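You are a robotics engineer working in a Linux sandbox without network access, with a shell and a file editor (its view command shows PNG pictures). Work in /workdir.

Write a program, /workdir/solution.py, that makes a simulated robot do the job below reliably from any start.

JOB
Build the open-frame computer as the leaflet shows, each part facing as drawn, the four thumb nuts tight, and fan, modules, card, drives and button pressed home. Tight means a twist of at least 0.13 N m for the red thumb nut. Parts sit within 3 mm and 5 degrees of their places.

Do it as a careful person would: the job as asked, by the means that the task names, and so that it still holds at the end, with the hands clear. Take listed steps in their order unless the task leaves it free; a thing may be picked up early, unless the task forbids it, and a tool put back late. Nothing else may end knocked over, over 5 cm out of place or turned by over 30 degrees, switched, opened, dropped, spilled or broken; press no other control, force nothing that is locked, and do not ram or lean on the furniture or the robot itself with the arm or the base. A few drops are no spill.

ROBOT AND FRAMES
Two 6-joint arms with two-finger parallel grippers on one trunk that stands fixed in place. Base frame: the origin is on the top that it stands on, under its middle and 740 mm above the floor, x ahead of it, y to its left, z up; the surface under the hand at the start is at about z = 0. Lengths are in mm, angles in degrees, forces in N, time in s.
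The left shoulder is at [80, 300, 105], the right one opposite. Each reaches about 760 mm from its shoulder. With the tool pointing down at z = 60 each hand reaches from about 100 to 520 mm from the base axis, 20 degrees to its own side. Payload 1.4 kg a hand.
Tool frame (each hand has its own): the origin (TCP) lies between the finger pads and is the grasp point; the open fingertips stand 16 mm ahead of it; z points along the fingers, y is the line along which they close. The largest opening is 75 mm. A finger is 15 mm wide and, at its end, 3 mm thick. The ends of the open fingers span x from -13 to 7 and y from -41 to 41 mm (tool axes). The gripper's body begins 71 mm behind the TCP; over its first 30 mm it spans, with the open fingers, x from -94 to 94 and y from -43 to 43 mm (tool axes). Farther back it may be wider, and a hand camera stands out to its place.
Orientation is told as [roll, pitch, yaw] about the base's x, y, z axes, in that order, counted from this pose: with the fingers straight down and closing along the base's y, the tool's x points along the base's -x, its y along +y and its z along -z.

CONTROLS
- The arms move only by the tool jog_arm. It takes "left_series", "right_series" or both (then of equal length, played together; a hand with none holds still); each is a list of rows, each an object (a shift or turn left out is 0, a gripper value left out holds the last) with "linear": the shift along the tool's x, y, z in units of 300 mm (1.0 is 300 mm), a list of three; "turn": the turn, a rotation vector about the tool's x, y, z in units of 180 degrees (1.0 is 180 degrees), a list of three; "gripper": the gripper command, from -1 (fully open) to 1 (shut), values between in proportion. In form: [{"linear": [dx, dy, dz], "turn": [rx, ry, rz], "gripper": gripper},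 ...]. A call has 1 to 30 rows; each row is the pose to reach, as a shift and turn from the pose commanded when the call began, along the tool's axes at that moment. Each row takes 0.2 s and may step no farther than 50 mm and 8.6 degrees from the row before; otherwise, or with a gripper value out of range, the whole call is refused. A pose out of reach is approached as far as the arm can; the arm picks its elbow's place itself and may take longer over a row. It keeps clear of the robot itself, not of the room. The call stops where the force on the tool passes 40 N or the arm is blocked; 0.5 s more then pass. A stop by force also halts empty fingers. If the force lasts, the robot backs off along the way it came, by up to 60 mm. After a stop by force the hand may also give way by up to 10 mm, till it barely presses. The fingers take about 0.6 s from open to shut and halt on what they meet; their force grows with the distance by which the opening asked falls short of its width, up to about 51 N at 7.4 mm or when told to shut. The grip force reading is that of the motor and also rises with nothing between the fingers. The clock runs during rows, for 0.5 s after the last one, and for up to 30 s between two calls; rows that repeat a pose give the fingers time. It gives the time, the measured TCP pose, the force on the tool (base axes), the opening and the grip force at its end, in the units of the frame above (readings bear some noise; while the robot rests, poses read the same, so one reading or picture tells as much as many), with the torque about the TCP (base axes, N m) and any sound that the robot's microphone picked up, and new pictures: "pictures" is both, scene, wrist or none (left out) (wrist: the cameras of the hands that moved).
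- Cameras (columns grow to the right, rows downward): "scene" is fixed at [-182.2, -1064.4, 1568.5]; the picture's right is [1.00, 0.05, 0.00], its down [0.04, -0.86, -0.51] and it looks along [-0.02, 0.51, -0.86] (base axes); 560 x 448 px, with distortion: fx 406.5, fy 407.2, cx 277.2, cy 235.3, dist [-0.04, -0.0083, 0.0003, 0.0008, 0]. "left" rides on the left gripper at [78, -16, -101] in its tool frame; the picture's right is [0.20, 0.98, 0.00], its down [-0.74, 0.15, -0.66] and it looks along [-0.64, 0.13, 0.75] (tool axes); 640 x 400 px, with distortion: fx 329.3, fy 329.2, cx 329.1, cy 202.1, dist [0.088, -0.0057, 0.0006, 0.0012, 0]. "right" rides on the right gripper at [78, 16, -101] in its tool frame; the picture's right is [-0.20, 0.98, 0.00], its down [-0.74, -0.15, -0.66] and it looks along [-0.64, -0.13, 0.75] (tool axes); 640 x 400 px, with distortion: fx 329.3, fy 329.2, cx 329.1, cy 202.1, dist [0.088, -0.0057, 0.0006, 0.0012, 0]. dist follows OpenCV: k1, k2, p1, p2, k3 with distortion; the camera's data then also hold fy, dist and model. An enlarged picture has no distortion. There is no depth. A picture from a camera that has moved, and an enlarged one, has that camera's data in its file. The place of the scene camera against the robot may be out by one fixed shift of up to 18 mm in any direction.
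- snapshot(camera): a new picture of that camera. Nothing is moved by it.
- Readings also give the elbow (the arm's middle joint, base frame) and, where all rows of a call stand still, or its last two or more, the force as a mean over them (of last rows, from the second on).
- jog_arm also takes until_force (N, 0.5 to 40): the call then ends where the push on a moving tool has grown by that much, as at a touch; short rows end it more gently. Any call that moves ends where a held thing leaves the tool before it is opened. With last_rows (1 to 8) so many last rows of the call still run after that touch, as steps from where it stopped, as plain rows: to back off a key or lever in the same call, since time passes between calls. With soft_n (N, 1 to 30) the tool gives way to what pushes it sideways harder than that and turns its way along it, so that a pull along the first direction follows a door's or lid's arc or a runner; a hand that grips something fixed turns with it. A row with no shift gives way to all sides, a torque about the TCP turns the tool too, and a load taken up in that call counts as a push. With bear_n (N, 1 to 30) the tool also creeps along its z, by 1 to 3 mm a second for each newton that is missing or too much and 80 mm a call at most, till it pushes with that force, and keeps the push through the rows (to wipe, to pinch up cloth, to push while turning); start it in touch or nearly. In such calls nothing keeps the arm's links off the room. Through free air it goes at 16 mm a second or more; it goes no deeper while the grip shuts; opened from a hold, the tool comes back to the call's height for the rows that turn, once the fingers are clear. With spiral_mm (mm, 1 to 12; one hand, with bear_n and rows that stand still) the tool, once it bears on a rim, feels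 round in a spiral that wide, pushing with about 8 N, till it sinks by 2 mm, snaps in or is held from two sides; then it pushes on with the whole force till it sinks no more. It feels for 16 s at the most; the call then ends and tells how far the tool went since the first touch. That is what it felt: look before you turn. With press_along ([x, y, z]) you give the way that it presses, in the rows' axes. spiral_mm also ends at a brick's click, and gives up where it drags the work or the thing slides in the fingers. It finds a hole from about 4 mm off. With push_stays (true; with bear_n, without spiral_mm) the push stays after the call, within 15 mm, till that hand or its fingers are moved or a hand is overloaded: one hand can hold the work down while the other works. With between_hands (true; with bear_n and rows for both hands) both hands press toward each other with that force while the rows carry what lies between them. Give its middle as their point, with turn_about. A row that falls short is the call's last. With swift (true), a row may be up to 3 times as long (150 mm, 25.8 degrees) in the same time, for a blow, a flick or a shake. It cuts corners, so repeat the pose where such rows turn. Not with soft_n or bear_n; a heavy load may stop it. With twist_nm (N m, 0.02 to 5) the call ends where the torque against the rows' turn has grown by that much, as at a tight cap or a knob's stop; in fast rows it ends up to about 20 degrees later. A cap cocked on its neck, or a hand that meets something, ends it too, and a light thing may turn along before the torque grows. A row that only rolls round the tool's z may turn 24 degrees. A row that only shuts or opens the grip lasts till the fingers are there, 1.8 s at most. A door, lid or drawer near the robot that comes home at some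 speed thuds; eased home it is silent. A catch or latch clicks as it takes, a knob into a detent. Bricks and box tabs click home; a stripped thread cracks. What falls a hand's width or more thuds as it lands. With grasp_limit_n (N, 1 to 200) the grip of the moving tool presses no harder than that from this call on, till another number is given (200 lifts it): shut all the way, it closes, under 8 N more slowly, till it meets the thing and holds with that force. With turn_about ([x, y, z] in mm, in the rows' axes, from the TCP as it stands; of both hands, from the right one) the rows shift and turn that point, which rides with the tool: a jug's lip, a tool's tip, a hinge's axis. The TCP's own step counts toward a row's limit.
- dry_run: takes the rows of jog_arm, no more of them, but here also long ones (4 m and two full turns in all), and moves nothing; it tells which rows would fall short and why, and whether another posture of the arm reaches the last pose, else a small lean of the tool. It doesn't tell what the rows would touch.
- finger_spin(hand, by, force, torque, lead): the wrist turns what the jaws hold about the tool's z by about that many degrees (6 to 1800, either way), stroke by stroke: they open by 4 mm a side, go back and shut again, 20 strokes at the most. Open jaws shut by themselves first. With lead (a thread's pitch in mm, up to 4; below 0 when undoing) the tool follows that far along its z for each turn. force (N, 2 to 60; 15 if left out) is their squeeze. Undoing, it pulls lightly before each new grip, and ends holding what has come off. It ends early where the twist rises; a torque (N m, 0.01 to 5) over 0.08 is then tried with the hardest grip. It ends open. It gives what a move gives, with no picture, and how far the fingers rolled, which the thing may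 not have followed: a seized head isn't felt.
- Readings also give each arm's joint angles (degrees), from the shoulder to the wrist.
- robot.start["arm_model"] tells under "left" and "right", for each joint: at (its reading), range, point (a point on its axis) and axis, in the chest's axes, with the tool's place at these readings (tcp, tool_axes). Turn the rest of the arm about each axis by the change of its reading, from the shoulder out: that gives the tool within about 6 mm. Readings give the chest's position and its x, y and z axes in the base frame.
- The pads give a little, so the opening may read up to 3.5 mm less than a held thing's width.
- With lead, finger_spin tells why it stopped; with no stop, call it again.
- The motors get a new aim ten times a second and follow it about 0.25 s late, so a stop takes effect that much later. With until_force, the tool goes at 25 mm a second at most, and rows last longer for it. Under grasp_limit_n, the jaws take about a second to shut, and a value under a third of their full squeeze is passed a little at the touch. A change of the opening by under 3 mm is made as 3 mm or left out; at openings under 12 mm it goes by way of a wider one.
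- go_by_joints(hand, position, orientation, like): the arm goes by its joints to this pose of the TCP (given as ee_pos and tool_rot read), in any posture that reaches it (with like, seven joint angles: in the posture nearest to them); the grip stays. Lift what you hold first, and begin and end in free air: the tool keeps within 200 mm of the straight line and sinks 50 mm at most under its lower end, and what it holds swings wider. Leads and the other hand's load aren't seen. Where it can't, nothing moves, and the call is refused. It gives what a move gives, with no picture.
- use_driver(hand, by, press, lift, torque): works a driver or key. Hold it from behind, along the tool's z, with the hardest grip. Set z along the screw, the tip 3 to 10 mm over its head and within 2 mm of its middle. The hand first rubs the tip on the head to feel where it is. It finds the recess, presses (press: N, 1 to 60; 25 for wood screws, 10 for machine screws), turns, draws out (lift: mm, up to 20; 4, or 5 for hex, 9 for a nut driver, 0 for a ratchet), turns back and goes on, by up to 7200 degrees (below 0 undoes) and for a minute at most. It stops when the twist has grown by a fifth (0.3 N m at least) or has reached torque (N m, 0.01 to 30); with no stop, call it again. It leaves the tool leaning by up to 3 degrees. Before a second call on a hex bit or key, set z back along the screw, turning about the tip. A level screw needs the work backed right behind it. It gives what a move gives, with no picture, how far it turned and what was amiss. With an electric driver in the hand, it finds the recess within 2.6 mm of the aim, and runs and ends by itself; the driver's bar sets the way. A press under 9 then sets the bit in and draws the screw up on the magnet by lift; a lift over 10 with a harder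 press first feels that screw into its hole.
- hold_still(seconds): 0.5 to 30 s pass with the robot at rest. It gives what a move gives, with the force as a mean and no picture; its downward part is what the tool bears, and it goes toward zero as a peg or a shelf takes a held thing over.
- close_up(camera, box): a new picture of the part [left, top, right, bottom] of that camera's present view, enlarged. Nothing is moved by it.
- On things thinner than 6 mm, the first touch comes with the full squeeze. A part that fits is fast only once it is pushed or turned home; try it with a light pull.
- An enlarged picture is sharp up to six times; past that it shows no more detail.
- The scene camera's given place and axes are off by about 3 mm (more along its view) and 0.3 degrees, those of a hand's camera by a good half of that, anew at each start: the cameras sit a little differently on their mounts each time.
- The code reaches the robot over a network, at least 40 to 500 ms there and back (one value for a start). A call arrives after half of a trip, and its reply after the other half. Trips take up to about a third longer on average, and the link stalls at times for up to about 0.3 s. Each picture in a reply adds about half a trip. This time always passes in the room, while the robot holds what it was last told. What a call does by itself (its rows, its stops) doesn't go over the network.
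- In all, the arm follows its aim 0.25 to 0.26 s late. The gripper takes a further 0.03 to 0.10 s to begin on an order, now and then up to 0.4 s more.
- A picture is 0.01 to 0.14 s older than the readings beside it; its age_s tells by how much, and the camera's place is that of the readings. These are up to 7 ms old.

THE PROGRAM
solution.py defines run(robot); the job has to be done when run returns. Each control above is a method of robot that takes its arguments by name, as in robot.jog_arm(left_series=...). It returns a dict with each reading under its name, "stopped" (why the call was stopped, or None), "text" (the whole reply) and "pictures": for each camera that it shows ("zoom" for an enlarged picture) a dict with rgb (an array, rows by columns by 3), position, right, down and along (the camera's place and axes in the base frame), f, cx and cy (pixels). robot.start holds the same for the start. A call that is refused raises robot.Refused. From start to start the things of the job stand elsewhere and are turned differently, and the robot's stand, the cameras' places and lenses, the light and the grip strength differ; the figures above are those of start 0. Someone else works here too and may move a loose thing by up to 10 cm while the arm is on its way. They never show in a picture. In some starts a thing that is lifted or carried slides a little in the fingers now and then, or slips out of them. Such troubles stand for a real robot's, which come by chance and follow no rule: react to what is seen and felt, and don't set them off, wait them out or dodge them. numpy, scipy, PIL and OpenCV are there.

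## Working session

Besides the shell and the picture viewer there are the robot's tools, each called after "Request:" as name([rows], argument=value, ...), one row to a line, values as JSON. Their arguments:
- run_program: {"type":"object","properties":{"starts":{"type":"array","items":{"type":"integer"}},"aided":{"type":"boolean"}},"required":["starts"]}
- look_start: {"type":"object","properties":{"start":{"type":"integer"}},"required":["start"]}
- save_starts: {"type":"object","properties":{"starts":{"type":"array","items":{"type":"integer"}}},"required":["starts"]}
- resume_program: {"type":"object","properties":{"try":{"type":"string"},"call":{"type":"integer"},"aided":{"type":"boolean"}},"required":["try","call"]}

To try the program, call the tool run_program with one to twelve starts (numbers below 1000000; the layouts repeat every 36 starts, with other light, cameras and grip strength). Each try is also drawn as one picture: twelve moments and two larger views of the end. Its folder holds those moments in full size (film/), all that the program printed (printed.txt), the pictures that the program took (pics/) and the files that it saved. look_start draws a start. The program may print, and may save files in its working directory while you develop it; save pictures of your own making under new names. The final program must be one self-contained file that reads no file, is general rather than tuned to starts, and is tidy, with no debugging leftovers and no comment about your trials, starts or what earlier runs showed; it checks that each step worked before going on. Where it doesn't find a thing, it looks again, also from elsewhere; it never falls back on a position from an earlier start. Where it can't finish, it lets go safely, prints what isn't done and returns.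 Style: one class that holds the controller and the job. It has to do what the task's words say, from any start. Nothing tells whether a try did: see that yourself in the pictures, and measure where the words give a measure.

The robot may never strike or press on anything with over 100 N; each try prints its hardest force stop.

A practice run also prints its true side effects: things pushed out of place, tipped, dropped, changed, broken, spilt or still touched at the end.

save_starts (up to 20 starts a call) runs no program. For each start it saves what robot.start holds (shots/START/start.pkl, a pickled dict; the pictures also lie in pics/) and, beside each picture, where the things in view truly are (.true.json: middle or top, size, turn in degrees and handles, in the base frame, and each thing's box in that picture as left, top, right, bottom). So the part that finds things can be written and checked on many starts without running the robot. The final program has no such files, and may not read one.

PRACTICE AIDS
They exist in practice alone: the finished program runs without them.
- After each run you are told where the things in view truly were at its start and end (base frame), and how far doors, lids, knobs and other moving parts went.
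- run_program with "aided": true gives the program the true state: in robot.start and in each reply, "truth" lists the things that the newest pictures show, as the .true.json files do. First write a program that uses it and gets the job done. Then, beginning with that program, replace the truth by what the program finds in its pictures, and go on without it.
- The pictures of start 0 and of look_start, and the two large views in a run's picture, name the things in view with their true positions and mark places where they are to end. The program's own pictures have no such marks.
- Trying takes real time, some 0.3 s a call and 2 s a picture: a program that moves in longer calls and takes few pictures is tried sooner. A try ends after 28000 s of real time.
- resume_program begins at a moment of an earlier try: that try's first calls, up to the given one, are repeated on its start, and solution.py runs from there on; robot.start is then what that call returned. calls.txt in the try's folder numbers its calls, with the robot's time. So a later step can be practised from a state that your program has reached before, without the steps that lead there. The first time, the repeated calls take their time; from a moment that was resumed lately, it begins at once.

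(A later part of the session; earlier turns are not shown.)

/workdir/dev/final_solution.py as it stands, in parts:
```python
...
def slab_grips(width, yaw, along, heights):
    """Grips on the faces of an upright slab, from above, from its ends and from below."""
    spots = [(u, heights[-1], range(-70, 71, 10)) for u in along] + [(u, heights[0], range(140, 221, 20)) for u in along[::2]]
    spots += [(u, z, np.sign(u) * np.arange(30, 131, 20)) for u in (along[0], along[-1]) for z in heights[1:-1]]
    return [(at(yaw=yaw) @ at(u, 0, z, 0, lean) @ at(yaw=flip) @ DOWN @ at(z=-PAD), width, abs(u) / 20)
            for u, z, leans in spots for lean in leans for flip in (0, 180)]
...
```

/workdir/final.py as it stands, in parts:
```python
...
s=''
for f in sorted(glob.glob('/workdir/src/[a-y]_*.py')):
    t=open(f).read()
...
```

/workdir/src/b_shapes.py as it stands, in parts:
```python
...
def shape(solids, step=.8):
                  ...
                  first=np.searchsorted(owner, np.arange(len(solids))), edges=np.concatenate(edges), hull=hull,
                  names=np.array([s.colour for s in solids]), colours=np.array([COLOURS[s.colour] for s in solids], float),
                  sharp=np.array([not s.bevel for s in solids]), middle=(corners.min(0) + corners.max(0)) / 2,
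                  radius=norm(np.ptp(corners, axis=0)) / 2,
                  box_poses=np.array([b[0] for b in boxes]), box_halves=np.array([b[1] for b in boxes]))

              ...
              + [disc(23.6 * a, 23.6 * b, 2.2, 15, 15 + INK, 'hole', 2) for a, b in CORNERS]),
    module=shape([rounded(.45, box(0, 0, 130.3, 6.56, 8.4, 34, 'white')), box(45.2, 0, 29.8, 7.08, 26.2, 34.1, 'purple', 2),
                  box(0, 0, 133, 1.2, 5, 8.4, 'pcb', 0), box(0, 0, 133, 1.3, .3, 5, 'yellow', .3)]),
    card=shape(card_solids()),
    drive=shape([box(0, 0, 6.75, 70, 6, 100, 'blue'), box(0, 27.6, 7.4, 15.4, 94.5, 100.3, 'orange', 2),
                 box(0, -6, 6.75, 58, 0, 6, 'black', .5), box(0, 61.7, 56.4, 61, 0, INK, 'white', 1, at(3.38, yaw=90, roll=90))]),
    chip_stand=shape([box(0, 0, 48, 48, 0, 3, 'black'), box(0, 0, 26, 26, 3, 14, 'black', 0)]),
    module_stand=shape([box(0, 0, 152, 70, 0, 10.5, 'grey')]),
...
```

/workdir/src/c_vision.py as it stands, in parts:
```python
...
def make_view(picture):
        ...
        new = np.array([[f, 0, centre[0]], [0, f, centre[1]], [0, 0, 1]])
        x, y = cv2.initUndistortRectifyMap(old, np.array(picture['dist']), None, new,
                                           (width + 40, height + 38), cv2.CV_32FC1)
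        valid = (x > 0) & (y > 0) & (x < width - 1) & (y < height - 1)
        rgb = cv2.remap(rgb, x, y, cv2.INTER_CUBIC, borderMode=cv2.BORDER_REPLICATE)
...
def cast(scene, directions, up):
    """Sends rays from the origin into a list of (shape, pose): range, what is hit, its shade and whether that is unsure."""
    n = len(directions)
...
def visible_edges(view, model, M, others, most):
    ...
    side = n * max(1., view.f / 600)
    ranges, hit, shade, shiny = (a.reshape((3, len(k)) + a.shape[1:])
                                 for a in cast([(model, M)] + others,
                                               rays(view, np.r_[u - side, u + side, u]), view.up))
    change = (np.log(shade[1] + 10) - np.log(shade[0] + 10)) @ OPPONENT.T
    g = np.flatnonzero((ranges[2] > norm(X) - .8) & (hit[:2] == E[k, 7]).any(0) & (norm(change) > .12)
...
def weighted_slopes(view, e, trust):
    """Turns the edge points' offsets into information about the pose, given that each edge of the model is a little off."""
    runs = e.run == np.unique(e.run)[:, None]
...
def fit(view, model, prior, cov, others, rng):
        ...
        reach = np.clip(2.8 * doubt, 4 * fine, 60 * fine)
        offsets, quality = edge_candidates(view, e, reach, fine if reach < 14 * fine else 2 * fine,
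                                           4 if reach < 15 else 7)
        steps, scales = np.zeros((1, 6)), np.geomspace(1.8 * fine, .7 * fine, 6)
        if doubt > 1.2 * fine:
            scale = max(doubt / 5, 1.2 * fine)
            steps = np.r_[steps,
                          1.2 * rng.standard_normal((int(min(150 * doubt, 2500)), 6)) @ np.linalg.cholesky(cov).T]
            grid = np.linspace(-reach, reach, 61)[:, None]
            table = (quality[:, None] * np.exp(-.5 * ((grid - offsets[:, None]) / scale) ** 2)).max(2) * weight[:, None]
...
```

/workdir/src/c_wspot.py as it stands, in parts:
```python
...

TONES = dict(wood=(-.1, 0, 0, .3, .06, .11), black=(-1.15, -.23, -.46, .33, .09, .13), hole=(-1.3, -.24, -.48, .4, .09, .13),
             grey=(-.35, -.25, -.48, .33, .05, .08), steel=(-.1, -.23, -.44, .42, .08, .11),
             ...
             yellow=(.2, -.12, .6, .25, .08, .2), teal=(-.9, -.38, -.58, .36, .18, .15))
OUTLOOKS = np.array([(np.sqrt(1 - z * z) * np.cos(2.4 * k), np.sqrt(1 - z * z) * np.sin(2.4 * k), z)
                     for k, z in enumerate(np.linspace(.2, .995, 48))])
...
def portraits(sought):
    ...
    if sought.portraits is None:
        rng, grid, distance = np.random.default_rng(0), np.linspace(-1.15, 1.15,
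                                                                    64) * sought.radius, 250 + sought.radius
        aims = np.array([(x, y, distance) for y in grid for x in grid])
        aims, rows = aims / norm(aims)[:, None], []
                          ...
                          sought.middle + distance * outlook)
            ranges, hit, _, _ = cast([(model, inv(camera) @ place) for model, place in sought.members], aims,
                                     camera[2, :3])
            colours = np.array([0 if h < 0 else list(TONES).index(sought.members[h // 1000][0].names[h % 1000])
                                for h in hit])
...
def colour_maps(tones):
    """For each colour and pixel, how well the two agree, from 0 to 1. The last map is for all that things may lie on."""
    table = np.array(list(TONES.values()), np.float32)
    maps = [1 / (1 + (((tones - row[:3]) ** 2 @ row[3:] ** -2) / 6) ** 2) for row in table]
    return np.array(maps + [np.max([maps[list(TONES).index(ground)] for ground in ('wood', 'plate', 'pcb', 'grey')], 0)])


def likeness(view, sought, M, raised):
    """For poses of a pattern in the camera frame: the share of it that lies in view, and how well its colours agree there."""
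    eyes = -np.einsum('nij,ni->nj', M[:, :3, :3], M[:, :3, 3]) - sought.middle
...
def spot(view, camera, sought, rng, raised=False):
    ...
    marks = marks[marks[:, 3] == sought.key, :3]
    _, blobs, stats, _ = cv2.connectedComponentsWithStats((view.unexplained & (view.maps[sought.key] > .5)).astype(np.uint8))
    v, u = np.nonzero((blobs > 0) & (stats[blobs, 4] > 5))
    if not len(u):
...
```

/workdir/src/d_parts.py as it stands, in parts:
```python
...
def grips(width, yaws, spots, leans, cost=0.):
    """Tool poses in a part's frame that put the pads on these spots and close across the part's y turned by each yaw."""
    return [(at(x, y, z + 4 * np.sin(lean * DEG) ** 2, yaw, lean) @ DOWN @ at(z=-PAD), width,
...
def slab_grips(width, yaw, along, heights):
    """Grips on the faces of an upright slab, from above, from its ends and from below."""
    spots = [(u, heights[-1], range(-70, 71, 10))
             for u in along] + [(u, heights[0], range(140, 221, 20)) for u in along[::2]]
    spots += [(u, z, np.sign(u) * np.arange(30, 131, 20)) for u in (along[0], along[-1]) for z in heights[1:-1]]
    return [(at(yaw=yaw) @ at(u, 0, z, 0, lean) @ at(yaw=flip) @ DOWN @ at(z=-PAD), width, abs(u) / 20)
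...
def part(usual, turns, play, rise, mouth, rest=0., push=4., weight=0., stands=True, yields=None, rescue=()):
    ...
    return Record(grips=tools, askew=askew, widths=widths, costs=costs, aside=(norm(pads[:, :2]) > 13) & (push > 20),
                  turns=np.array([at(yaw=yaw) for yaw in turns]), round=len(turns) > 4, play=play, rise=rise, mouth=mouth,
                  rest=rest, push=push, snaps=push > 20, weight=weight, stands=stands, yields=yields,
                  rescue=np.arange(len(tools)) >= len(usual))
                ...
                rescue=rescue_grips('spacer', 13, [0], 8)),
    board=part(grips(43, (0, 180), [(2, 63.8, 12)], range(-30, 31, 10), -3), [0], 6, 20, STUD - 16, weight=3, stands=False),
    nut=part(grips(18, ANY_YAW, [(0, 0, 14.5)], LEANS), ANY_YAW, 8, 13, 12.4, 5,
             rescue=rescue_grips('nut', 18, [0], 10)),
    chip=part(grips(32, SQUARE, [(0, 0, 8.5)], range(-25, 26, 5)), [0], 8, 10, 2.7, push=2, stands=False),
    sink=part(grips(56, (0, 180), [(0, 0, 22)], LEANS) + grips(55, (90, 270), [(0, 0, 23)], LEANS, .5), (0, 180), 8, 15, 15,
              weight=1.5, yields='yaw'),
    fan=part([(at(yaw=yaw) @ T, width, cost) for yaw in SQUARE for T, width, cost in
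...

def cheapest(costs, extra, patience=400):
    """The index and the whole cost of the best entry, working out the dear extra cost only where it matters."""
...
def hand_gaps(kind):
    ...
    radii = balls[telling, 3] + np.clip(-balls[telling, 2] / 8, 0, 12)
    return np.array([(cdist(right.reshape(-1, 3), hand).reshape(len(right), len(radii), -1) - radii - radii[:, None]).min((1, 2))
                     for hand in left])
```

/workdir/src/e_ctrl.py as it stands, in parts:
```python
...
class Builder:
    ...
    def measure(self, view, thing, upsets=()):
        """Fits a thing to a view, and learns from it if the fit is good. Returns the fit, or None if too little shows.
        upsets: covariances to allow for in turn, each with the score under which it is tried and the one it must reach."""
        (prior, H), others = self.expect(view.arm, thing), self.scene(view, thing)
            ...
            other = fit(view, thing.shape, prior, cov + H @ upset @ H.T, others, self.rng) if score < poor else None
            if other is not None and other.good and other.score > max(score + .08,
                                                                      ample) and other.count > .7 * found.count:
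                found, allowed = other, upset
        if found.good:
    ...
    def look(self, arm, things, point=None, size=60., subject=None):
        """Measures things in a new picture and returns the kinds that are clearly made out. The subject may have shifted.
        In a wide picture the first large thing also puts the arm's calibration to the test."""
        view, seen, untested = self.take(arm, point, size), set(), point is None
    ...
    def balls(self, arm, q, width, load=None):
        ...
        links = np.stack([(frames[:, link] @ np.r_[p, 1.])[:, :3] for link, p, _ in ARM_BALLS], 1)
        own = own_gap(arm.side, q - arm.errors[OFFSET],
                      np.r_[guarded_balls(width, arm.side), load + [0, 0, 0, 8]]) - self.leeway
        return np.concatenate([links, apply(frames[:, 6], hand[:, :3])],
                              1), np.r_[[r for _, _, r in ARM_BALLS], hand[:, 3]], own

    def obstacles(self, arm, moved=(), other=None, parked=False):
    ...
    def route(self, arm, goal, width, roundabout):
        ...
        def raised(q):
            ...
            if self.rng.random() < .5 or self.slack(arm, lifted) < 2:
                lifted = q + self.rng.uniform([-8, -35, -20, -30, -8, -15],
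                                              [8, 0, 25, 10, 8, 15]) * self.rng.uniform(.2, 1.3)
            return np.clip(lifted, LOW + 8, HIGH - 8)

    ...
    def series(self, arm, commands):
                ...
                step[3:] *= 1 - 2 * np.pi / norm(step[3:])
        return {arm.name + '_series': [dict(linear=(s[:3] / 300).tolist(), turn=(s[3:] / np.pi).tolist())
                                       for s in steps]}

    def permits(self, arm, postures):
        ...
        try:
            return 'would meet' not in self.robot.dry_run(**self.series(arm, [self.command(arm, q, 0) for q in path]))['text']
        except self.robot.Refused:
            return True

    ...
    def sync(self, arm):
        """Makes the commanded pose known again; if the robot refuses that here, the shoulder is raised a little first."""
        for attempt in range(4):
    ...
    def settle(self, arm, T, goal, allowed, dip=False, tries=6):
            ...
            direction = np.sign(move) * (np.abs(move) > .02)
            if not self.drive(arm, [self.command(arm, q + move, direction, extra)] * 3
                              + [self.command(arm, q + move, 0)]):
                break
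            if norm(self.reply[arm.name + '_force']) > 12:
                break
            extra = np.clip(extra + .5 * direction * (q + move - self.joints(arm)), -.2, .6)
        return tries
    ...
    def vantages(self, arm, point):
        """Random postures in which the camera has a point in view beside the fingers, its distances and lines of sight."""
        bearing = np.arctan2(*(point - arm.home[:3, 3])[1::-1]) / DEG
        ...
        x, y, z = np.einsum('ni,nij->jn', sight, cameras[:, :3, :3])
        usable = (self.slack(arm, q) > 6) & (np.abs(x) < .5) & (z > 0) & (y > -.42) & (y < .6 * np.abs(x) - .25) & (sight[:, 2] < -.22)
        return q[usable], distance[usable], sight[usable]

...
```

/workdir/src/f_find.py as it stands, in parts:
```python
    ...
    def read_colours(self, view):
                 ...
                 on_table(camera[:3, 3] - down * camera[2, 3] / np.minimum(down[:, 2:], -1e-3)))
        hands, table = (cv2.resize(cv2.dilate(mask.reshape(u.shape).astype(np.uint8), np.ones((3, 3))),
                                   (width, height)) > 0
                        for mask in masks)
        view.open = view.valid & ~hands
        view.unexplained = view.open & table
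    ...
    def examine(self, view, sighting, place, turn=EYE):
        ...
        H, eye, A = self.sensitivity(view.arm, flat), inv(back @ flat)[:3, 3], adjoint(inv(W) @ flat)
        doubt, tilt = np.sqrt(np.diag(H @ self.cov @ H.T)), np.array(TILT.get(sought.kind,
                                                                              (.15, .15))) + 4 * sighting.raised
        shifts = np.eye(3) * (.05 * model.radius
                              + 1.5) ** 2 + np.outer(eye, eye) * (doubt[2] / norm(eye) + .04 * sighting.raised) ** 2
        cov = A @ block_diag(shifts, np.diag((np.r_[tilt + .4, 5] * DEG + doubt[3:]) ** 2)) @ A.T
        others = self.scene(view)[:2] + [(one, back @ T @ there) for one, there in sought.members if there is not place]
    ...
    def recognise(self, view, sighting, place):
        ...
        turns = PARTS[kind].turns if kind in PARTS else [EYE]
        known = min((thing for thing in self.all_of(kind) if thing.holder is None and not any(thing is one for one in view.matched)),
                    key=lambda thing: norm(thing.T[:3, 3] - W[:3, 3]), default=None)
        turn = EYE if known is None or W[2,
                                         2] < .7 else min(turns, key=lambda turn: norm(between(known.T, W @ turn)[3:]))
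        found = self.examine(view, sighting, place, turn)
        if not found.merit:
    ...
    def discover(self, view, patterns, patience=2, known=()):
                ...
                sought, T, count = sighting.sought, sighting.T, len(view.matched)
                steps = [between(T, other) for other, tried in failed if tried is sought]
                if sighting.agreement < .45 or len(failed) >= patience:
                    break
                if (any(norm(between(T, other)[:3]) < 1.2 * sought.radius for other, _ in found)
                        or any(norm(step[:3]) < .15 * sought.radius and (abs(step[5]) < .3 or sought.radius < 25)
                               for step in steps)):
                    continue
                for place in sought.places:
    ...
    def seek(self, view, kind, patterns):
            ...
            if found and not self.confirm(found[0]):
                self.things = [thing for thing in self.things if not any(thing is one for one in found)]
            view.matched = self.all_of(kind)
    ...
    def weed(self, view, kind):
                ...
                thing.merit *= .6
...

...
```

```bash
cd /workdir && cat > /tmp/tidy.py <<'E'
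import sys;sys.path.insert(0,'/workdir')
from ed import *
sub('src/b_shapes.py',
("""                  names=np.array([s.colour for s in solids]), colours=np.array([COLOURS[s.colour] for s in solids], float),
                  sharp=np.array([not s.bevel for s in solids]), middle=(corners.min(0) + corners.max(0)) / 2,
                  radius=norm(np.ptp(corners, axis=0)) / 2,
""","""                  names=np.array([s.colour for s in solids]), sharp=np.array([not s.bevel for s in solids]),
                  colours=np.array([COLOURS[s.colour] for s in solids], float),
                  middle=(corners.min(0) + corners.max(0)) / 2, radius=norm(np.ptp(corners, axis=0)) / 2,
"""),
("""'white')), box(45.2, 0, 29.8""","""'white')),
                  box(45.2, 0, 29.8"""),
("""'black', .5), box(0, 61.7""","""'black', .5),
                 box(0, 61.7"""))
sub('src/c_vision.py',
("Sends rays from the origin into a list of (shape, pose): range, what is hit, its shade and whether that is unsure.","Sends rays from the origin into a list of (shape, pose): range, what is hit, its shade and if that is unsure."),
("Turns the edge points' offsets into information about the pose, given that each edge of the model is a little off.","Turns the edge points' offsets into information about the pose, given that each model edge is a little off."),
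("""        x, y = cv2.initUndistortRectifyMap(old, np.array(picture['dist']), None, new,
                                           (width + 40, height + 38), cv2.CV_32FC1)
""","""        size = width + 40, height + 38
        x, y = cv2.initUndistortRectifyMap(old, np.array(picture['dist']), None, new, size, cv2.CV_32FC1)
"""),
("""    ranges, hit, shade, shiny = (a.reshape((3, len(k)) + a.shape[1:])
                                 for a in cast([(model, M)] + others,
                                               rays(view, np.r_[u - side, u + side, u]), view.up))
""","""    traced = cast([(model, M)] + others, rays(view, np.r_[u - side, u + side, u]), view.up)
    ranges, hit, shade, shiny = (a.reshape((3, len(k)) + a.shape[1:]) for a in traced)
"""),
("""        offsets, quality = edge_candidates(view, e, reach, fine if reach < 14 * fine else 2 * fine,
                                           4 if reach < 15 else 7)
""","""        blur = fine if reach < 14 * fine else 2 * fine
        offsets, quality = edge_candidates(view, e, reach, blur, 4 if reach < 15 else 7)
"""),
("""            scale = max(doubt / 5, 1.2 * fine)
            steps = np.r_[steps,
                          1.2 * rng.standard_normal((int(min(150 * doubt, 2500)), 6)) @ np.linalg.cholesky(cov).T]
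""","""            scale, tries = max(doubt / 5, 1.2 * fine), int(min(150 * doubt, 2500))
            steps = np.r_[steps, 1.2 * rng.standard_normal((tries, 6)) @ np.linalg.cholesky(cov).T]
"""))
s=open('/workdir/src/c_wspot.py').read();i=s.index('TONES = dict(');j=s.index('OUTLOOKS = ')
s=s[:i]+"""# Brightness and two tints against the table's colour, and how widely each of the three scatters.
TONES = dict(wood=(-.1, 0, 0, .3, .06, .11), black=(-1.15, -.23, -.46, .33, .09, .13),
             hole=(-1.3, -.24, -.48, .4, .09, .13), grey=(-.35, -.25, -.48, .33, .05, .08),
             steel=(-.1, -.23, -.44, .42, .08, .11), plate=(.25, -.26, -.5, .3, .05, .07),
             white=(.3, -.23, -.44, .33, .05, .09), cream=(.4, -.22, -.36, .25, .05, .08),
             pcb=(-.47, -.85, -.46, .33, .22, .1), green=(-.22, -.97, -.24, .25, .2, .09),
             blue=(-.8, -.78, -1.28, .45, .24, .27), purple=(-.2, .1, -.97, .33, .11, .16),
             red=(-.96, 1.25, .55, .42, .33, .3), orange=(-.09, .37, .66, .33, .11, .25),
             yellow=(.2, -.12, .6, .25, .08, .2), teal=(-.9, -.38, -.58, .36, .18, .15))
"""+s[j:];open('/workdir/src/c_wspot.py','w').write(s)
sub('src/c_wspot.py',
("The last map is for all that things may lie on.","The last map is for any ground."),
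("""    return np.array(maps + [np.max([maps[list(TONES).index(ground)] for ground in ('wood', 'plate', 'pcb', 'grey')], 0)])
""","""    grounds = [maps[list(TONES).index(ground)] for ground in ('wood', 'plate', 'pcb', 'grey')]
    return np.array(maps + [np.max(grounds, 0)])
"""),
("For poses of a pattern in the camera frame: the share of it that lies in view, and how well its colours agree there.","For poses of a pattern in the camera frame: the share of it in view, and how well its colours agree there."),
("""    _, blobs, stats, _ = cv2.connectedComponentsWithStats((view.unexplained & (view.maps[sought.key] > .5)).astype(np.uint8))
""","""    marked = view.unexplained & (view.maps[sought.key] > .5)
    _, blobs, stats, _ = cv2.connectedComponentsWithStats(marked.astype(np.uint8))
"""),
("""        rng, grid, distance = np.random.default_rng(0), np.linspace(-1.15, 1.15,
                                                                    64) * sought.radius, 250 + sought.radius
""","""        rng, distance = np.random.default_rng(0), 250 + sought.radius
        grid = np.linspace(-1.15, 1.15, 64) * sought.radius
"""),
("""            ranges, hit, _, _ = cast([(model, inv(camera) @ place) for model, place in sought.members], aims,
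                                     camera[2, :3])
""","""            scene = [(model, inv(camera) @ place) for model, place in sought.members]
            ranges, hit, _, _ = cast(scene, aims, camera[2, :3])
"""))
sub('src/d_parts.py',
("Tool poses in a part's frame that put the pads on these spots and close across the part's y turned by each yaw.","Tool poses in a part's frame that put the pads on these spots and close across its y turned by each yaw."),
("""    spots = [(u, heights[-1], range(-70, 71, 10))
             for u in along] + [(u, heights[0], range(140, 221, 20)) for u in along[::2]]
""","""    spots = [(u, heights[-1], range(-70, 71, 10)) for u in along]
    spots += [(u, heights[0], range(140, 221, 20)) for u in along[::2]]
"""),
("""round=len(turns) > 4, play=play, rise=rise, mouth=mouth,
                  rest=rest,""","""round=len(turns) > 4, play=play, rise=rise,
                  mouth=mouth, rest=rest,"""),
("""[0], 6, 20, STUD - 16, weight=3, stands=False),""","""[0], 6, 20, STUD - 16,
               weight=3, stands=False),"""),
("""LEANS, .5), (0, 180), 8, 15, 15,
              weight=1.5""","""LEANS, .5),
              (0, 180), 8, 15, 15, weight=1.5"""),
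("""    return np.array([(cdist(right.reshape(-1, 3), hand).reshape(len(right), len(radii), -1) - radii - radii[:, None]).min((1, 2))
                     for hand in left])
""","""    distances = (cdist(right.reshape(-1, 3), hand).reshape(len(right), len(radii), -1) for hand in left)
    return np.array([(each - radii - radii[:, None]).min((1, 2)) for each in distances])
"""))
sub('src/e_ctrl.py',
("upsets: covariances to allow for in turn, each with the score under which it is tried and the one it must reach.","upsets: covariances to allow for in turn, each with the score under which it is tried and the one to reach."),
("""        \"\"\"Measures things in a new picture and returns the kinds that are clearly made out. The subject may have shifted.
        In a wide picture""","""        \"\"\"Measures things in a new picture and returns the kinds that are clearly made out. The subject may have
        shifted. In a wide picture"""),
("""            if other is not None and other.good and other.score > max(score + .08,
                                                                      ample) and other.count > .7 * found.count:
""","""            if other and other.good and other.score > max(score + .08, ample) and other.count > .7 * found.count:
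"""),
("""        own = own_gap(arm.side, q - arm.errors[OFFSET],
                      np.r_[guarded_balls(width, arm.side), load + [0, 0, 0, 8]]) - self.leeway
        return np.concatenate([links, apply(frames[:, 6], hand[:, :3])],
                              1), np.r_[[r for _, _, r in ARM_BALLS], hand[:, 3]], own
""","""        centres = np.concatenate([links, apply(frames[:, 6], hand[:, :3])], 1)
        radii = np.r_[[r for _, _, r in ARM_BALLS], hand[:, 3]]
        guarded = np.r_[guarded_balls(width, arm.side), load + [0, 0, 0, 8]]
        return centres, radii, own_gap(arm.side, q - arm.errors[OFFSET], guarded) - self.leeway
"""),
("""                lifted = q + self.rng.uniform([-8, -35, -20, -30, -8, -15],
                                              [8, 0, 25, 10, 8, 15]) * self.rng.uniform(.2, 1.3)
""","""                upward = self.rng.uniform([-8, -35, -20, -30, -8, -15], [8, 0, 25, 10, 8, 15])
                lifted = q + upward * self.rng.uniform(.2, 1.3)
"""),
("""        return {arm.name + '_series': [dict(linear=(s[:3] / 300).tolist(), turn=(s[3:] / np.pi).tolist())
                                       for s in steps]}
""","""        rows = [dict(linear=(step[:3] / 300).tolist(), turn=(step[3:] / np.pi).tolist()) for step in steps]
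        return {arm.name + '_series': rows}
"""),
("""        try:
            return 'would meet' not in self.robot.dry_run(**self.series(arm, [self.command(arm, q, 0) for q in path]))['text']
""","""        series = self.series(arm, [self.command(arm, q, 0) for q in path])
        try:
            return 'would meet' not in self.robot.dry_run(**series)['text']
"""),
("if the robot refuses that here, the shoulder is raised a little first.","if the robot refuses, the shoulder is raised a little first."),
("""            if not self.drive(arm, [self.command(arm, q + move, direction, extra)] * 3
                              + [self.command(arm, q + move, 0)]):
                break
            if norm(self.reply[arm.name + '_force']) > 12:
                break
""","""            commands = [self.command(arm, q + move, direction, extra)] * 3 + [self.command(arm, q + move, 0)]
            if not self.drive(arm, commands) or norm(self.reply[arm.name + '_force']) > 12:
                break
"""),
("Random postures in which the camera has a point in view beside the fingers, its distances and lines of sight.","Random postures in which the camera sees a point beside the fingers, its distances and lines of sight."),
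("""        usable = (self.slack(arm, q) > 6) & (np.abs(x) < .5) & (z > 0) & (y > -.42) & (y < .6 * np.abs(x) - .25) & (sight[:, 2] < -.22)
""","""        in_view = (np.abs(x) < .5) & (z > 0) & (y > -.42) & (y < .6 * np.abs(x) - .25)
        usable = in_view & (self.slack(arm, q) > 6) & (sight[:, 2] < -.22)
"""))
sub('src/f_find.py',
("""        hands, table = (cv2.resize(cv2.dilate(mask.reshape(u.shape).astype(np.uint8), np.ones((3, 3))),
                                   (width, height)) > 0
                        for mask in masks)
""","""        grown = (cv2.dilate(mask.reshape(u.shape).astype(np.uint8), np.ones((3, 3))) for mask in masks)
        hands, table = (cv2.resize(mask, (width, height)) > 0 for mask in grown)
"""),
("""        doubt, tilt = np.sqrt(np.diag(H @ self.cov @ H.T)), np.array(TILT.get(sought.kind,
                                                                              (.15, .15))) + 4 * sighting.raised
        shifts = np.eye(3) * (.05 * model.radius
                              + 1.5) ** 2 + np.outer(eye, eye) * (doubt[2] / norm(eye) + .04 * sighting.raised) ** 2
""","""        doubt = np.sqrt(np.diag(H @ self.cov @ H.T))
        tilt = np.array(TILT.get(sought.kind, (.15, .15))) + 4 * sighting.raised
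        depth = doubt[2] / norm(eye) + .04 * sighting.raised
        shifts = np.eye(3) * (.05 * model.radius + 1.5) ** 2 + np.outer(eye, eye) * depth ** 2
"""),
("""        known = min((thing for thing in self.all_of(kind) if thing.holder is None and not any(thing is one for one in view.matched)),
                    key=lambda thing: norm(thing.T[:3, 3] - W[:3, 3]), default=None)
        turn = EYE if known is None or W[2,
                                         2] < .7 else min(turns, key=lambda turn: norm(between(known.T, W @ turn)[3:]))
""","""        unmatched = [thing for thing in self.all_of(kind) if thing.holder is None and not among(thing, view.matched)]
        known, turn = min(unmatched, key=lambda thing: norm(thing.T[:3, 3] - W[:3, 3]), default=None), EYE
        if known is not None and W[2, 2] >= .7:
            turn = min(turns, key=lambda turn: norm(between(known.T, W @ turn)[3:]))
"""),
("""                steps = [between(T, other) for other, tried in failed if tried is sought]
""","""                steps = [between(T, other) for other, tried in failed if tried is sought]
                steps = [step for step in steps if abs(step[5]) < .3 or sought.radius < 25]
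"""),
("""                        or any(norm(step[:3]) < .15 * sought.radius and (abs(step[5]) < .3 or sought.radius < 25)
                               for step in steps)):
""","""                        or any(norm(step[:3]) < .15 * sought.radius for step in steps)):
"""),
("if not any(thing is one for one in found)]","if not among(thing, found)]"),
("""            if not any(thing is one for one in view.matched) and X[:, 2].min() > 20 and lookup(view.open, project(view, X)).mean() > .9:
                thing.merit *= .6
        kept = []
        for thing in sorted(self.all_of(kind), key=lambda one: -one.merit
                            - 9 * (one.holder is not None or one.placed and kind != 'frame')):
            if len(kept) < KIT[kind] and all(norm(self.where(thing)[:3, 3] - self.where(one)[:3, 3]) > 13
                                             for one in kept):
                kept.append(thing)
""","""            in_view = X[:, 2].min() > 20 and lookup(view.open, project(view, X)).mean() > .9
            if in_view and not among(thing, view.matched):
                thing.merit *= .6
        kept = []
        for thing in sorted(self.all_of(kind), key=doubtfulness):
            apart = all(norm(self.where(thing)[:3, 3] - self.where(one)[:3, 3]) > 13 for one in kept)
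            if apart and len(kept) < KIT[kind]:
                kept.append(thing)
"""),
("""overlap or are too many.\"\"\"
""","""overlap or are too many.\"\"\"
        def doubtfulness(thing):
            return -thing.merit - 9 * (thing.holder is not None or thing.placed and kind != 'frame')

"""),
("Puts the leaflet, which only stands in the way, where the map shows paper along its foot and wood round it.","Puts the leaflet, an obstacle, where the map shows paper along its foot and wood round it."),
("""            return guesses[(lookup(np.tanh(self.paper), np.stack([points.real, points.imag + 900], -1) / 5) @ signs).argmax()]
""","""            cells = np.stack([points.real, points.imag + 900], -1) / 5
            return guesses[(lookup(np.tanh(self.paper), cells) @ signs).argmax()]
"""),
("""            T = arm.home @ at(yaw=swing) @ at(285 - 45 * (abs(swing) > 60), 0, 75, 0,
                                              -16) @ at(yaw=roll * arm.side) @ DOWN
""","""            reach = 285 - 45 * (abs(swing) > 60)
            T = arm.home @ at(yaw=swing) @ at(reach, 0, 75, 0, -16) @ at(yaw=roll * arm.side) @ DOWN
"""),
("""            room, costs = self.obstacles(arm), np.abs(distance - height) / 60 + 3 * sight[:, 2] + self.rng.random(len(q))
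""","""            room = self.obstacles(arm)
            costs = np.abs(distance - height) / 60 + 3 * sight[:, 2] + self.rng.random(len(q))
"""),
("""                if self.frames(arm, q[k])[6, 2, 3] > height / 2 + 15 and self.clearance(arm, q[k], arm.width,
                                                                                        room)[0] > 28:
""","""                high = self.frames(arm, q[k])[6, 2, 3] > height / 2 + 15
                if high and self.clearance(arm, q[k], arm.width, room)[0] > 28:
"""),
("""            arm = None if self.all_of('frame') else self.overlook(old[:3, 3]
                                                                  + self.rng.normal(0, [spread_out, spread_out, 0]))
""","""            if self.all_of('frame'):
                break
            arm = self.overlook(old[:3, 3] + self.rng.normal(0, [spread_out, spread_out, 0]))
"""))
sub('src/d_parts.py',("""def cheapest(""","""def among(thing, things):
    return any(thing is one for one in things)


def cheapest("""))
sub('src/g_plan.py',
("""        hindrance = np.clip(-self.balls(arm, q[0] + push * self.thrust(arm, q[0], tool[:3, 3]), width)[2][0] / 4, 0,
                            8) if push else 0
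""","""        hindrance = 0
        if push:
            pushing = q[0] + push * self.thrust(arm, q[0], tool[:3, 3])
            hindrance = np.clip(-self.balls(arm, pushing, width)[2][0] / 4, 0, 8)
"""),
("tells for one of them what crowding adds, and which way round the thing is best put or how the hand best comes.","tells for one of them what crowding adds, and which way round the thing is best put or how the hand comes."),
("""            width, push = self.opening(thing, part.widths[k],
                                       putting), part.push * (putting and part.snaps and not part.aside[k])
            (turn,), cost = cheapest(costs[side, k], lambda turn: self.crowding(self.arms[side], at(z=2) @ tools[k, turn],
                                                                                width, rooms[side], push))
            return np.inf if cost == np.inf else cost - costs[side, k].min(), part.turns[turn] if putting else part.askew[k, turn]
""","""            arm, room, width = self.arms[side], rooms[side], self.opening(thing, part.widths[k], putting)
            push, poses = part.push * (putting and part.snaps and not part.aside[k]), at(z=2) @ tools[k]
            (turn,), cost = cheapest(costs[side, k], lambda turn: self.crowding(arm, poses[turn], width, room, push))
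            added = np.inf if cost == np.inf else cost - costs[side, k].min()
            return added, part.turns[turn] if putting else part.askew[k, turn]
"""),
("""        costs = np.array([self.reach_cost(arm, tools, part.mouth + 18 if putting else part.rise + 5)
                          for arm in self.arms])
""","""        costs = np.array([self.reach_cost(arm, tools, lift) for arm in self.arms])
"""),
("""        unfit = part.rescue != (T[2, 2] < .7)
""","""        unfit, lift = part.rescue != (T[2, 2] < .7), part.mouth + 18 if putting else part.rise + 5
"""),
("""        poses[:, :3, 3] = self.rng.uniform([220, -90, 190], [440, 90, 340],
                                           (count, 3)) - poses[:, :3, :3] @ thing.shape.middle
""","""        middles = self.rng.uniform([220, -90, 190], [440, 90, 340], (count, 3))
        poses[:, :3, 3] = middles - poses[:, :3, :3] @ thing.shape.middle
"""))
sub('src/h_hand.py',
("""        fits = [fit(view, stand.shape, inv(self.camera(arm)) @ at(z=z) @ stand.T, spread([3, 3, 1.5], [1 + z / 8, 1 + z / 8, 2]),
                    self.scene(view, stand), self.rng) for z in (0, height)]
""","""        guesses = [(at(z=z) @ stand.T, spread([3, 3, 1.5], [1 + z / 8, 1 + z / 8, 2])) for z in (0, height)]
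        fits = [fit(view, stand.shape, inv(self.camera(arm)) @ T, cov, self.scene(view, stand), self.rng)
                for T, cov in guesses]
"""),
("""        allowed, mouth = [.45, .45, 1, 1.8, 1.8,
                          1e3 if part.round else .5 / thing.shape.radius / DEG], mouth_height(thing.kind, seat)
""","""        allowed = [.45, .45, 1, 1.8, 1.8, 1e3 if part.round else .5 / thing.shape.radius / DEG]
        mouth = mouth_height(thing.kind, seat)
"""),
("Whether the frame or the board is made out from afar and closely, and by a camera that knows the thing's place.","Whether the frame or the board shows from afar and closely, and to a camera that can place the thing."),
("Touching the rim tells the depth at which the camera sees a small thing; then it is pushed toward the hole.","Touching the rim tells how far a small thing is from the camera; then it is pushed toward the hole."),
("""                eyes = [arm] + [partner] * self.watch(partner, goal(mouth + 5)[:3, 3], thing,
                                                      spread(allowed[:3], allowed[3:]))
""","""                watching = self.watch(partner, goal(mouth + 5)[:3, 3], thing, spread(allowed[:3], allowed[3:]))
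                eyes = [arm, partner] if watching else [arm]
"""),
("Takes a thing that lies loose in its seat by the middle and pushes it home. Returns whether it is made out.","Takes a thing that is loose in its seat by the middle and pushes it home. Returns whether it is made out."))
sub('src/i_nuts.py',
("The best way for an arm to turn a nut on its seat: its worth, and the tool poses of a stroke in the seat's frame.","The best way for an arm to turn a nut: its worth, and the tool poses of a stroke in the seat's frame."),
("""                q = self.solve(arm, seat @ tools[:60])
                free = np.minimum(self.slack(arm, q),
                                  self.slack(arm, self.solve(arm, at(z=25) @ seat @ tools[:60]))) > 4
""","""                q, above = (self.solve(arm, at(z=z) @ seat @ tools[:60]) for z in (0, 25))
                free = np.minimum(self.slack(arm, q), self.slack(arm, above)) > 4
"""))
sub('src/j_job.py',
("""                self.restart(thing, pose(level(thing.T @ turn)[:3, :3], apply(host.T @ seat, (0, 0, part.rest))),
                             spread(1, 1.5))
""","""                resting = pose(level(thing.T @ turn)[:3, :3], apply(host.T @ seat, (0, 0, part.rest)))
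                self.restart(thing, resting, spread(1, 1.5))
"""))
E
python /tmp/tidy.py && ./mk.sh && python final.py && awk 'length>120{print FNR": "$0}' dev/final_solution.py; python -m pyflakes dev/final_solution.py 2>&1 | head; python -m pycodestyle --max-line-length=120 dev/final_solution.py 2>&1 | head -5; python /tmp/t1.py
```

```text
unused: []
undefined: []
2327 lines; 0 over 130; 0 over 120; max 120
python3.13: No module named pyflakes
python3.13: No module named pycodestyle
051_start85 nut [array([  67., -174.,    0.])]
8 4.228258830544412 [('left', [0, 0, 16, -165, -40, 0])] False
5 3.925479593767372 [('left', [0, 0, 16, -165, -40, 0])] False
2 3.925479593767372 [('left', [0, 0, 16, -165, -40, 0])] False
048_start87 spacer [array([70., 10.,  0.])]
8 inf [('left', [0, 0, 14, 0, -60, 0])] False
5 7.633340426197108 [('left', [0, 0, 12, 90, 30, 0])] False
2 6.830537631137281 [('right', [0, 0, 13, -105, -40, 0])] False
```

```bash
cd /workdir && grep -h "DONE nut" runs/052*/log.txt | cut -c1-200 | head -24; grep -n "DONE" -B6 -A3 dev/harness.py | cut -c1-220 | head -50; ls runs/052_start125 | head -20
```

```text
[583 923s 980r] DONE nut est [ 0.59  0.28 -0.13 -0.16  0.2  -2.43] true [array([ -8.73,  -3.02,  -0.26, 169.71])] False
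[719 1174s 1139r] DONE nut est [ 0.63  0.15 -0.    0.02  0.17 -0.03] true [array([-12.62,   2.14,  -0.14, 145.66])] False
[1002 1677s 1532r] DONE nut est [ 0.03 -0.03  0.48 -0.05  0.    0.6 ] true [array([-10.47,  -0.68,   0.14, -65.37])] False
[1150 1942s 1697r] DONE nut est [ 0.   -0.05  0.63 -0.04  0.01  0.01] true [array([ -10.77,    1.99,    0.29, -136.35])] False
[559 862s 1012r] DONE nut est [-0.46 -0.58  0.31  0.24  0.17  0.11] true [] False
[703 1120s 1179r] DONE nut est [ 0.85 -0.13 -0.74 -0.31 -0.19 -6.48] true [] False
[975 1553s 1481r] DONE nut est [ 0.05 -0.    0.33  0.02 -0.02  4.35] true [] False
[1116 1807s 1638r] DONE nut est [-0.19 -0.12  0.66  0.04 -0.01 -4.52] true [] False
[615 1019s 1099r] DONE nut est [-0.72  0.74 -0.15  0.13 -0.31  4.25] true [array([ -5.82,   3.87,  -0.5 , 151.16])] False
[759 1293s 1273r] DONE nut est [-0.84 -0.68 -0.06 -0.3   0.46 -4.72] true [array([ -7.49,   4.8 ,  -0.12, -79.91])] False
[1002 1725s 1570r] DONE nut est [-0.    0.05  0.32 -0.06  0.11 -0.5 ] true [array([  -7.19,    2.95,    0.17, -146.8 ])] False
[1151 2000s 1754r] DONE nut est [ 0.15  0.14  0.63 -0.04 -0.12  3.14] true [array([ -7.6 ,   4.57,   0.16, -51.77])] False
[602 909s 1017r] DONE nut est [-0.83  0.7   0.07  0.17 -0.05 -1.78] true [array([  -4.15,    7.  ,   -0.11, -109.95])] False
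[759 1166s 1187r] DONE nut est [-0.62 -0.71 -0.1  -0.05 -0.01 -2.49] true [array([ -4.84,   6.3 ,  -0.07, -17.75])] False
[1042 1610s 1491r] DONE nut est [-0.   -0.03  0.29 -0.08 -0.16  2.05] true [array([-5.07,  6.07,  0.16, -3.74])] False
[1200 1874s 1659r] DONE nut est [ 0.12  0.12  0.5   0.09 -0.22  3.18] true [array([-5.31,  5.24,  0.18, 74.23])] False
[562 921s 1049r] DONE nut est [ 0.43 -0.71 -0.2  -0.31 -0.13  2.7 ] true [array([ -8.8 ,   5.51,  -0.41, -62.63])] False
[764 1286s 1283r] DONE nut est [-0.01  0.31  0.07 -0.04  0.35 -6.57] true [] False
[1031 1754s 1609r] DONE nut est [-0.03  0.02  0.44 -0.21 -0.12 -2.07] true [array([ -11.17,    7.38,    0.12, -132.7 ])] False
[1164 2004s 1774r] DONE nut est [-0.11 -0.1   0.62  0.06  0.05 -3.03] true [array([-10.87,   8.95,   0.09,  -7.66])] False
[586 988s 1066r] DONE nut est [ 0.26 -0.58 -0.71  0.06  0.34 -3.94] true [array([   8.86,    4.07,   -0.3 , -170.22])] False
[733 1267s 1250r] DONE nut est [ 0.69  0.33 -0.13 -0.54  0.02  0.12] true [array([  6.04,   7.46,  -0.12, 167.67])] False
[969 1695s 1533r] DONE nut est [-0.01  0.23  0.49  0.07  0.16 -2.42] true [array([  7.4 ,   5.25,   0.05, 176.69])] False
[1110 1962s 1697r] DONE nut est [-0.02 -0.    0.24 -0.   -0.07  4.6 ] true [array([  7.56,   6.3 ,   0.18, -39.24])] False
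102-                if s.last_seen is not None: s.say('REFOUND',t,'last',ypr(s.last_seen))
103-                s.add_thing(k,T,spread([1,1,3 if k=='frame' else .3],[3,.3,1] if k=='module' else [.15,2 if k=='card' else .15,1]) if k!='leaflet' else spread(10,3))
104-        for t in sorted(s.things,key=lambda t:-t.shape.radius):
105-            if t.kind!='leaflet': s.measure(view,t)
106-    def install(s,kind,host,seat):
107-        r=super().install(kind,host,seat);t=s.current;H=s.all_of(host)[0].T@seat
108:        s.say('DONE' if r is None else 'GAVE UP',kind,'est',dd(s.offset(t,s.all_of(host)[0],seat)) if t is not None else '','true',[ypr(inv(H)@T)[:4] for T in s.truth_of(kind) if norm(T[:2,3]-H[:2,3])<15],s.snapped)
109-        s.done=getattr(s,'done',0)+(r is None);s.checkpoint(kind);return r
110-    def job(s,last=99):
111-        try:
calls.txt
ck_1002.pkl
ck_1150.pkl
ck_1225.pkl
ck_1271.pkl
ck_1338.pkl
ck_1468.pkl
ck_148.pkl
ck_1513.pkl
ck_1583.pkl
ck_1653.pkl
ck_208.pkl
ck_254.pkl
ck_306.pkl
ck_348.pkl
ck_414.pkl
ck_583.pkl
ck_719.pkl
ck_765.pkl
ck_817.pkl
```

```bash
cd /workdir && sed -n 1,75p dev/harness.py | cut -c1-230; sed -n 560,584p runs/052_start125/calls.txt | cut -c1-200
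```

```text
import sys,time,pickle,os
os.environ['OPENBLAS_NUM_THREADS']='1'
sys.path.insert(0,'/workdir/dev')
import core
from core import *
np.set_printoptions(precision=2,suppress=True,linewidth=220)
NAMES={'open frame':('frame',PLATE_Z-23),'green motherboard':('board',21.6-36),'white spacer':('spacer',-8),'red thumb nut':('nut',-10),'start button':('button',-12),'cpu chip':('chip',-2),
 'heat sink':('sink',-18),'heat sink fan':('fan',-8),'ram module':('module',-17),'graphics card':('card',-38),'solid-state drive':('drive',-50),'chip stand':('chip_stand',-7),
 'module stand':('module_stand',-5),'card stand':('card_stand',-8),'drive stand':('drive_stand',-11),'motherboard rest':('board_stand',-10),'computer leaflet':('leaflet',-133)}
def tpose(t):
    k,dz=NAMES[t['name']];c=t['centre'];return k,at(c[0],c[1],c[2]+dz,t['yaw'])@at(y=2.9*(k=='card'))
def ypr(T): return np.r_[T[:3,3],Rotation.from_matrix(T[:3,:3]).as_euler('ZYX',degrees=True)]
def dd(s): return np.r_[s[:3],s[3:]/DEG]
core.ypr=ypr;core.dd=dd
def overlay(view,items,others,s=1.):
    o=(255*(view.rgb[...,::-1]/255.)**.75).astype(np.uint8);o=cv2.resize(o,None,fx=s,fy=s,interpolation=cv2.INTER_CUBIC) if s!=1 else o.copy()
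    for m,M in items:
        e=visible_edges(view,m,M,[x for x in others if not np.allclose(x[1],M,atol=4) or x[0] is not m],900)
        if not len(e.u): continue
        off,q=edge_candidates(view,e,3,.8,3);good=(q*(np.abs(off)<1.3)).max(1)>.3
        for u,g in zip(e.u,good): cv2.circle(o,tuple(np.round(((u+.5)*s-.5)*8).astype(int)),6,(0,255,255) if g else (255,0,255),-1,cv2.LINE_AA,3)
    return o
class Spy:
    def __init__(s,r): sys.stdout=open('log.txt','w',1);s.r=r;s.start=r.start;s.Refused=r.Refused;s.truth=r.start.get('truth');s.n=0;s.t={};s.time=0
    def __getattr__(s,name):
        f=getattr(s.r,name)
        def g(**k):
            t=time.time();o=f(**k);s.n+=1;s.t[name]=s.t.get(name,0)+time.time()-t;s.time=o.get('time',s.time)
            if o.get('pictures'): s.truth=o.get('truth')
            if o.get('stopped'): print('  STOP',s.n,name,o['stopped'])
            for kk in o:
                if kk not in s.start and 'every row' not in kk and not kk.startswith('stop') and not o.get('pictures') and 'mean force' not in kk and 'joints allow' not in kk: print('  KEY',s.n,kk,o[kk])
            for l in o.get('text','').split('\n'):
                if l and not l.startswith(('time','left_','right_','chest','stop','heard','every row is')) and 'joints allow a turn' not in l and not o.get('pictures'): print('  #',s.n,l[:400])
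            return o
        return g
class Dev(Builder):
    cheat=False;verbose=0;leeway=8.;hints=[]
    def __init__(s,robot):
        s.views=[];s.calls=[];s.t0=time.time();s.tm={};super().__init__(Spy(robot))
    def say(s,*a): print(f'[{s.robot.n} {s.robot.time:.0f}s {time.time()-s.t0:.0f}r]',*a,flush=True)
    def call(s,control,**k):
        o=super().call(control,**k)
        s.calls.append(dict(n=s.robot.n,control=control,stopped=o.get('stopped'),opts={a:b for a,b in k.items() if 'series' not in a},arms=[dict(cmd=a.cmd,read=a.read,synced=a.synced,F=o[a.name+'_force'],M=o[a.name+'_ft_torque'],w
        return o
    def note(s,what,arm,thing=None):
        if what=='spotted':
            k,a,f,W=thing;r=s.views[arm.no];r.setdefault('spots',[]).append((k,float(a),0 if f is None else float(f.score),W[:2,3].round()))
            if f is not None and f.good and f.count>=15 and f.score*a>=CONVINCING: r['fits'].append((k,f.M,float(f.score),True,None))
            return
        if what in('poised','shut'): s.say('   ',what,dd(between(thing,s.tool(arm))).round(1),'w',arm.width,f'v{len(s.views)-1}');return
        if what=='hangs': s.say('    stand',np.round(thing,2),ypr(s.where(arm.held)).round(1),'HANGS'*int(thing[1]>max(thing[0]-.1,.5)));return
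        if what=='way':
            s.say('WAY',thing.kind,ypr(s.where(thing))[[0,1,3]].round(),round(float(arm.cost),1),[(a.name,int(k),ypr(PARTS[thing.kind].grips[k]@at(z=PAD)@DOWN).round().astype(int).tolist()) for a,k in getattr(arm,'holds',[])],'' i
        t,goal=s.aim;s.say(' ',what,t.kind,dd(between(goal(0),s.where(t))),'F',s.reply[arm.name+'_force'],'w',arm.width,f'v{len(s.views)-1}')
    def settle(s,arm,T,goal,allowed,*a,**k):
        n=s.robot.n;e0=dd(between(goal,s.tool(arm)@T));r=super().settle(arm,T,goal,allowed,*a,**k)
        if s.verbose and s.robot.n>n: s.say('   settle',r,s.robot.n-n,e0,'->',dd(between(goal,s.tool(arm)@T)))
        return r
    def set_fingers(s,arm,width,**k):
        super().set_fingers(arm,width,**k)
        if 27<width<34 and s.current is not None and s.current.kind=='chip': s.say('    fingers',width,'->',arm.width,'F',s.reply[arm.name+'_force'],'z',(s.tool(arm)@at(z=16))[2,3].round(1))
    def checkpoint(s,name):
        d={k:v for k,v in s.__dict__.items() if k not in('robot','views','calls','t0','tm','reply','aim','holds')}
        d['reply']={k:v for k,v in s.reply.items() if k!='pictures'};d['n']=s.robot.n;d['time']=s.robot.time
        pickle.dump(d,open(f'ck_{s.robot.n}.pkl','wb'));s.say('CHECKPOINT',name)
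    @classmethod
    def restore(c,robot,run,n):
        import glob
        s=c.__new__(c);d=pickle.load(open(glob.glob(f'/workdir/runs/{run}*')[0]+f'/ck_{n}.pkl','rb'));s.robot=Spy(robot);s.robot.n=d.pop('n');s.robot.time=d.pop('time')
        s.__dict__.update(d);s.views=[];s.calls=[];s.t0=time.time();s.tm={}
        for t in s.things: t.shape=SHAPES[t.kind];t.placed|=t.kind=='frame'
        s.__dict__.pop('verbose',0);s.snapped=False;s.holds=[];s.__dict__.setdefault('last_seen',None);s.__dict__.setdefault('paper',np.zeros(CHART.shape[:2]))
        for t in s.things: t.__dict__.setdefault('shunned',0.);t.__dict__.setdefault('stand',None);t.__dict__.setdefault('merit',1.);t.__dict__.setdefault('origin',t.T)
        if run<'033':
560 882.1 s jog_arm
561 883.5 s jog_arm
562 884.7 s jog_arm
563 886.0 s jog_arm
564 889.4 s jog_arm
565 890.4 s jog_arm
566 894.9 s jog_arm
567 896.0 s jog_arm
568 897.2 s jog_arm
569 898.9 s jog_arm
570 900.1 s jog_arm
571 901.4 s jog_arm
572 902.7 s jog_arm
573 903.9 s jog_arm
574 907.7 s jog_arm
575 908.8 s jog_arm
576 913.2 s jog_arm
577 914.3 s jog_arm
578 915.6 s jog_arm
579 917.8 s jog_arm
580 919.0 s jog_arm
581 920.1 s jog_arm
582 920.2 s close_up
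583 922.8 s jog_arm
584 926.5 s go_by_joints
```

```bash
cd /workdir && ls runs/052_start125 | grep -v ck_; cat > /tmp/tq.py <<'E'
import sys,pickle,glob,re;sys.path.insert(0,'/workdir/dev')
from harness import *
for d in sorted(glob.glob('/workdir/runs/05[12]_*')):
    f=glob.glob(d+'/*.pkl');f=[x for x in f if 'ck_' not in x]
    calls=None
    for x in f:
        if 'call' in x: calls=pickle.load(open(x,'rb'))
    if calls is None:
        print(d,f);continue
    ends=[int(m[1]) for m in re.finditer(r'\[(\d+) .*CHECKPOINT nut',open(d+'/log.txt').read())]
    for e in ends:
        c=[x for x in calls if e-60<x['n']<=e]
        out=[];on=False;side=None
        for x in c:
            g=x['opts'].get('grasp_limit_n')
            if g==38: on=True;cur=[];continue
            if g==200 and on: on=False;out.append(cur)
            if on:
                a=[a for a in x['arms'] if 12<a['w']<22]
                if a: cur.append(a[0]['M'][2])
        print(d[-8:],e,' | '.join(' '.join(f'{v*100:.0f}' for v in s) for s in out[-3:]))
E
python /tmp/tq.py
```

```text
calls.txt
film
film.png
log.pkl
log.txt
pics
printed.txt
solution.py
v
/workdir/runs/051_start79 ['/workdir/runs/051_start79/log.pkl']
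/workdir/runs/051_start81 ['/workdir/runs/051_start81/log.pkl']
/workdir/runs/051_start82 ['/workdir/runs/051_start82/log.pkl']
/workdir/runs/051_start84 ['/workdir/runs/051_start84/log.pkl']
/workdir/runs/051_start85 ['/workdir/runs/051_start85/log.pkl']
/workdir/runs/051_start86 ['/workdir/runs/051_start86/log.pkl']
/workdir/runs/052_start125 ['/workdir/runs/052_start125/log.pkl']
/workdir/runs/052_start126 ['/workdir/runs/052_start126/log.pkl']
/workdir/runs/052_start127 ['/workdir/runs/052_start127/log.pkl']
/workdir/runs/052_start130 ['/workdir/runs/052_start130/log.pkl']
/workdir/runs/052_start131 ['/workdir/runs/052_start131/log.pkl']
/workdir/runs/052_start86 ['/workdir/runs/052_start86/log.pkl']
```

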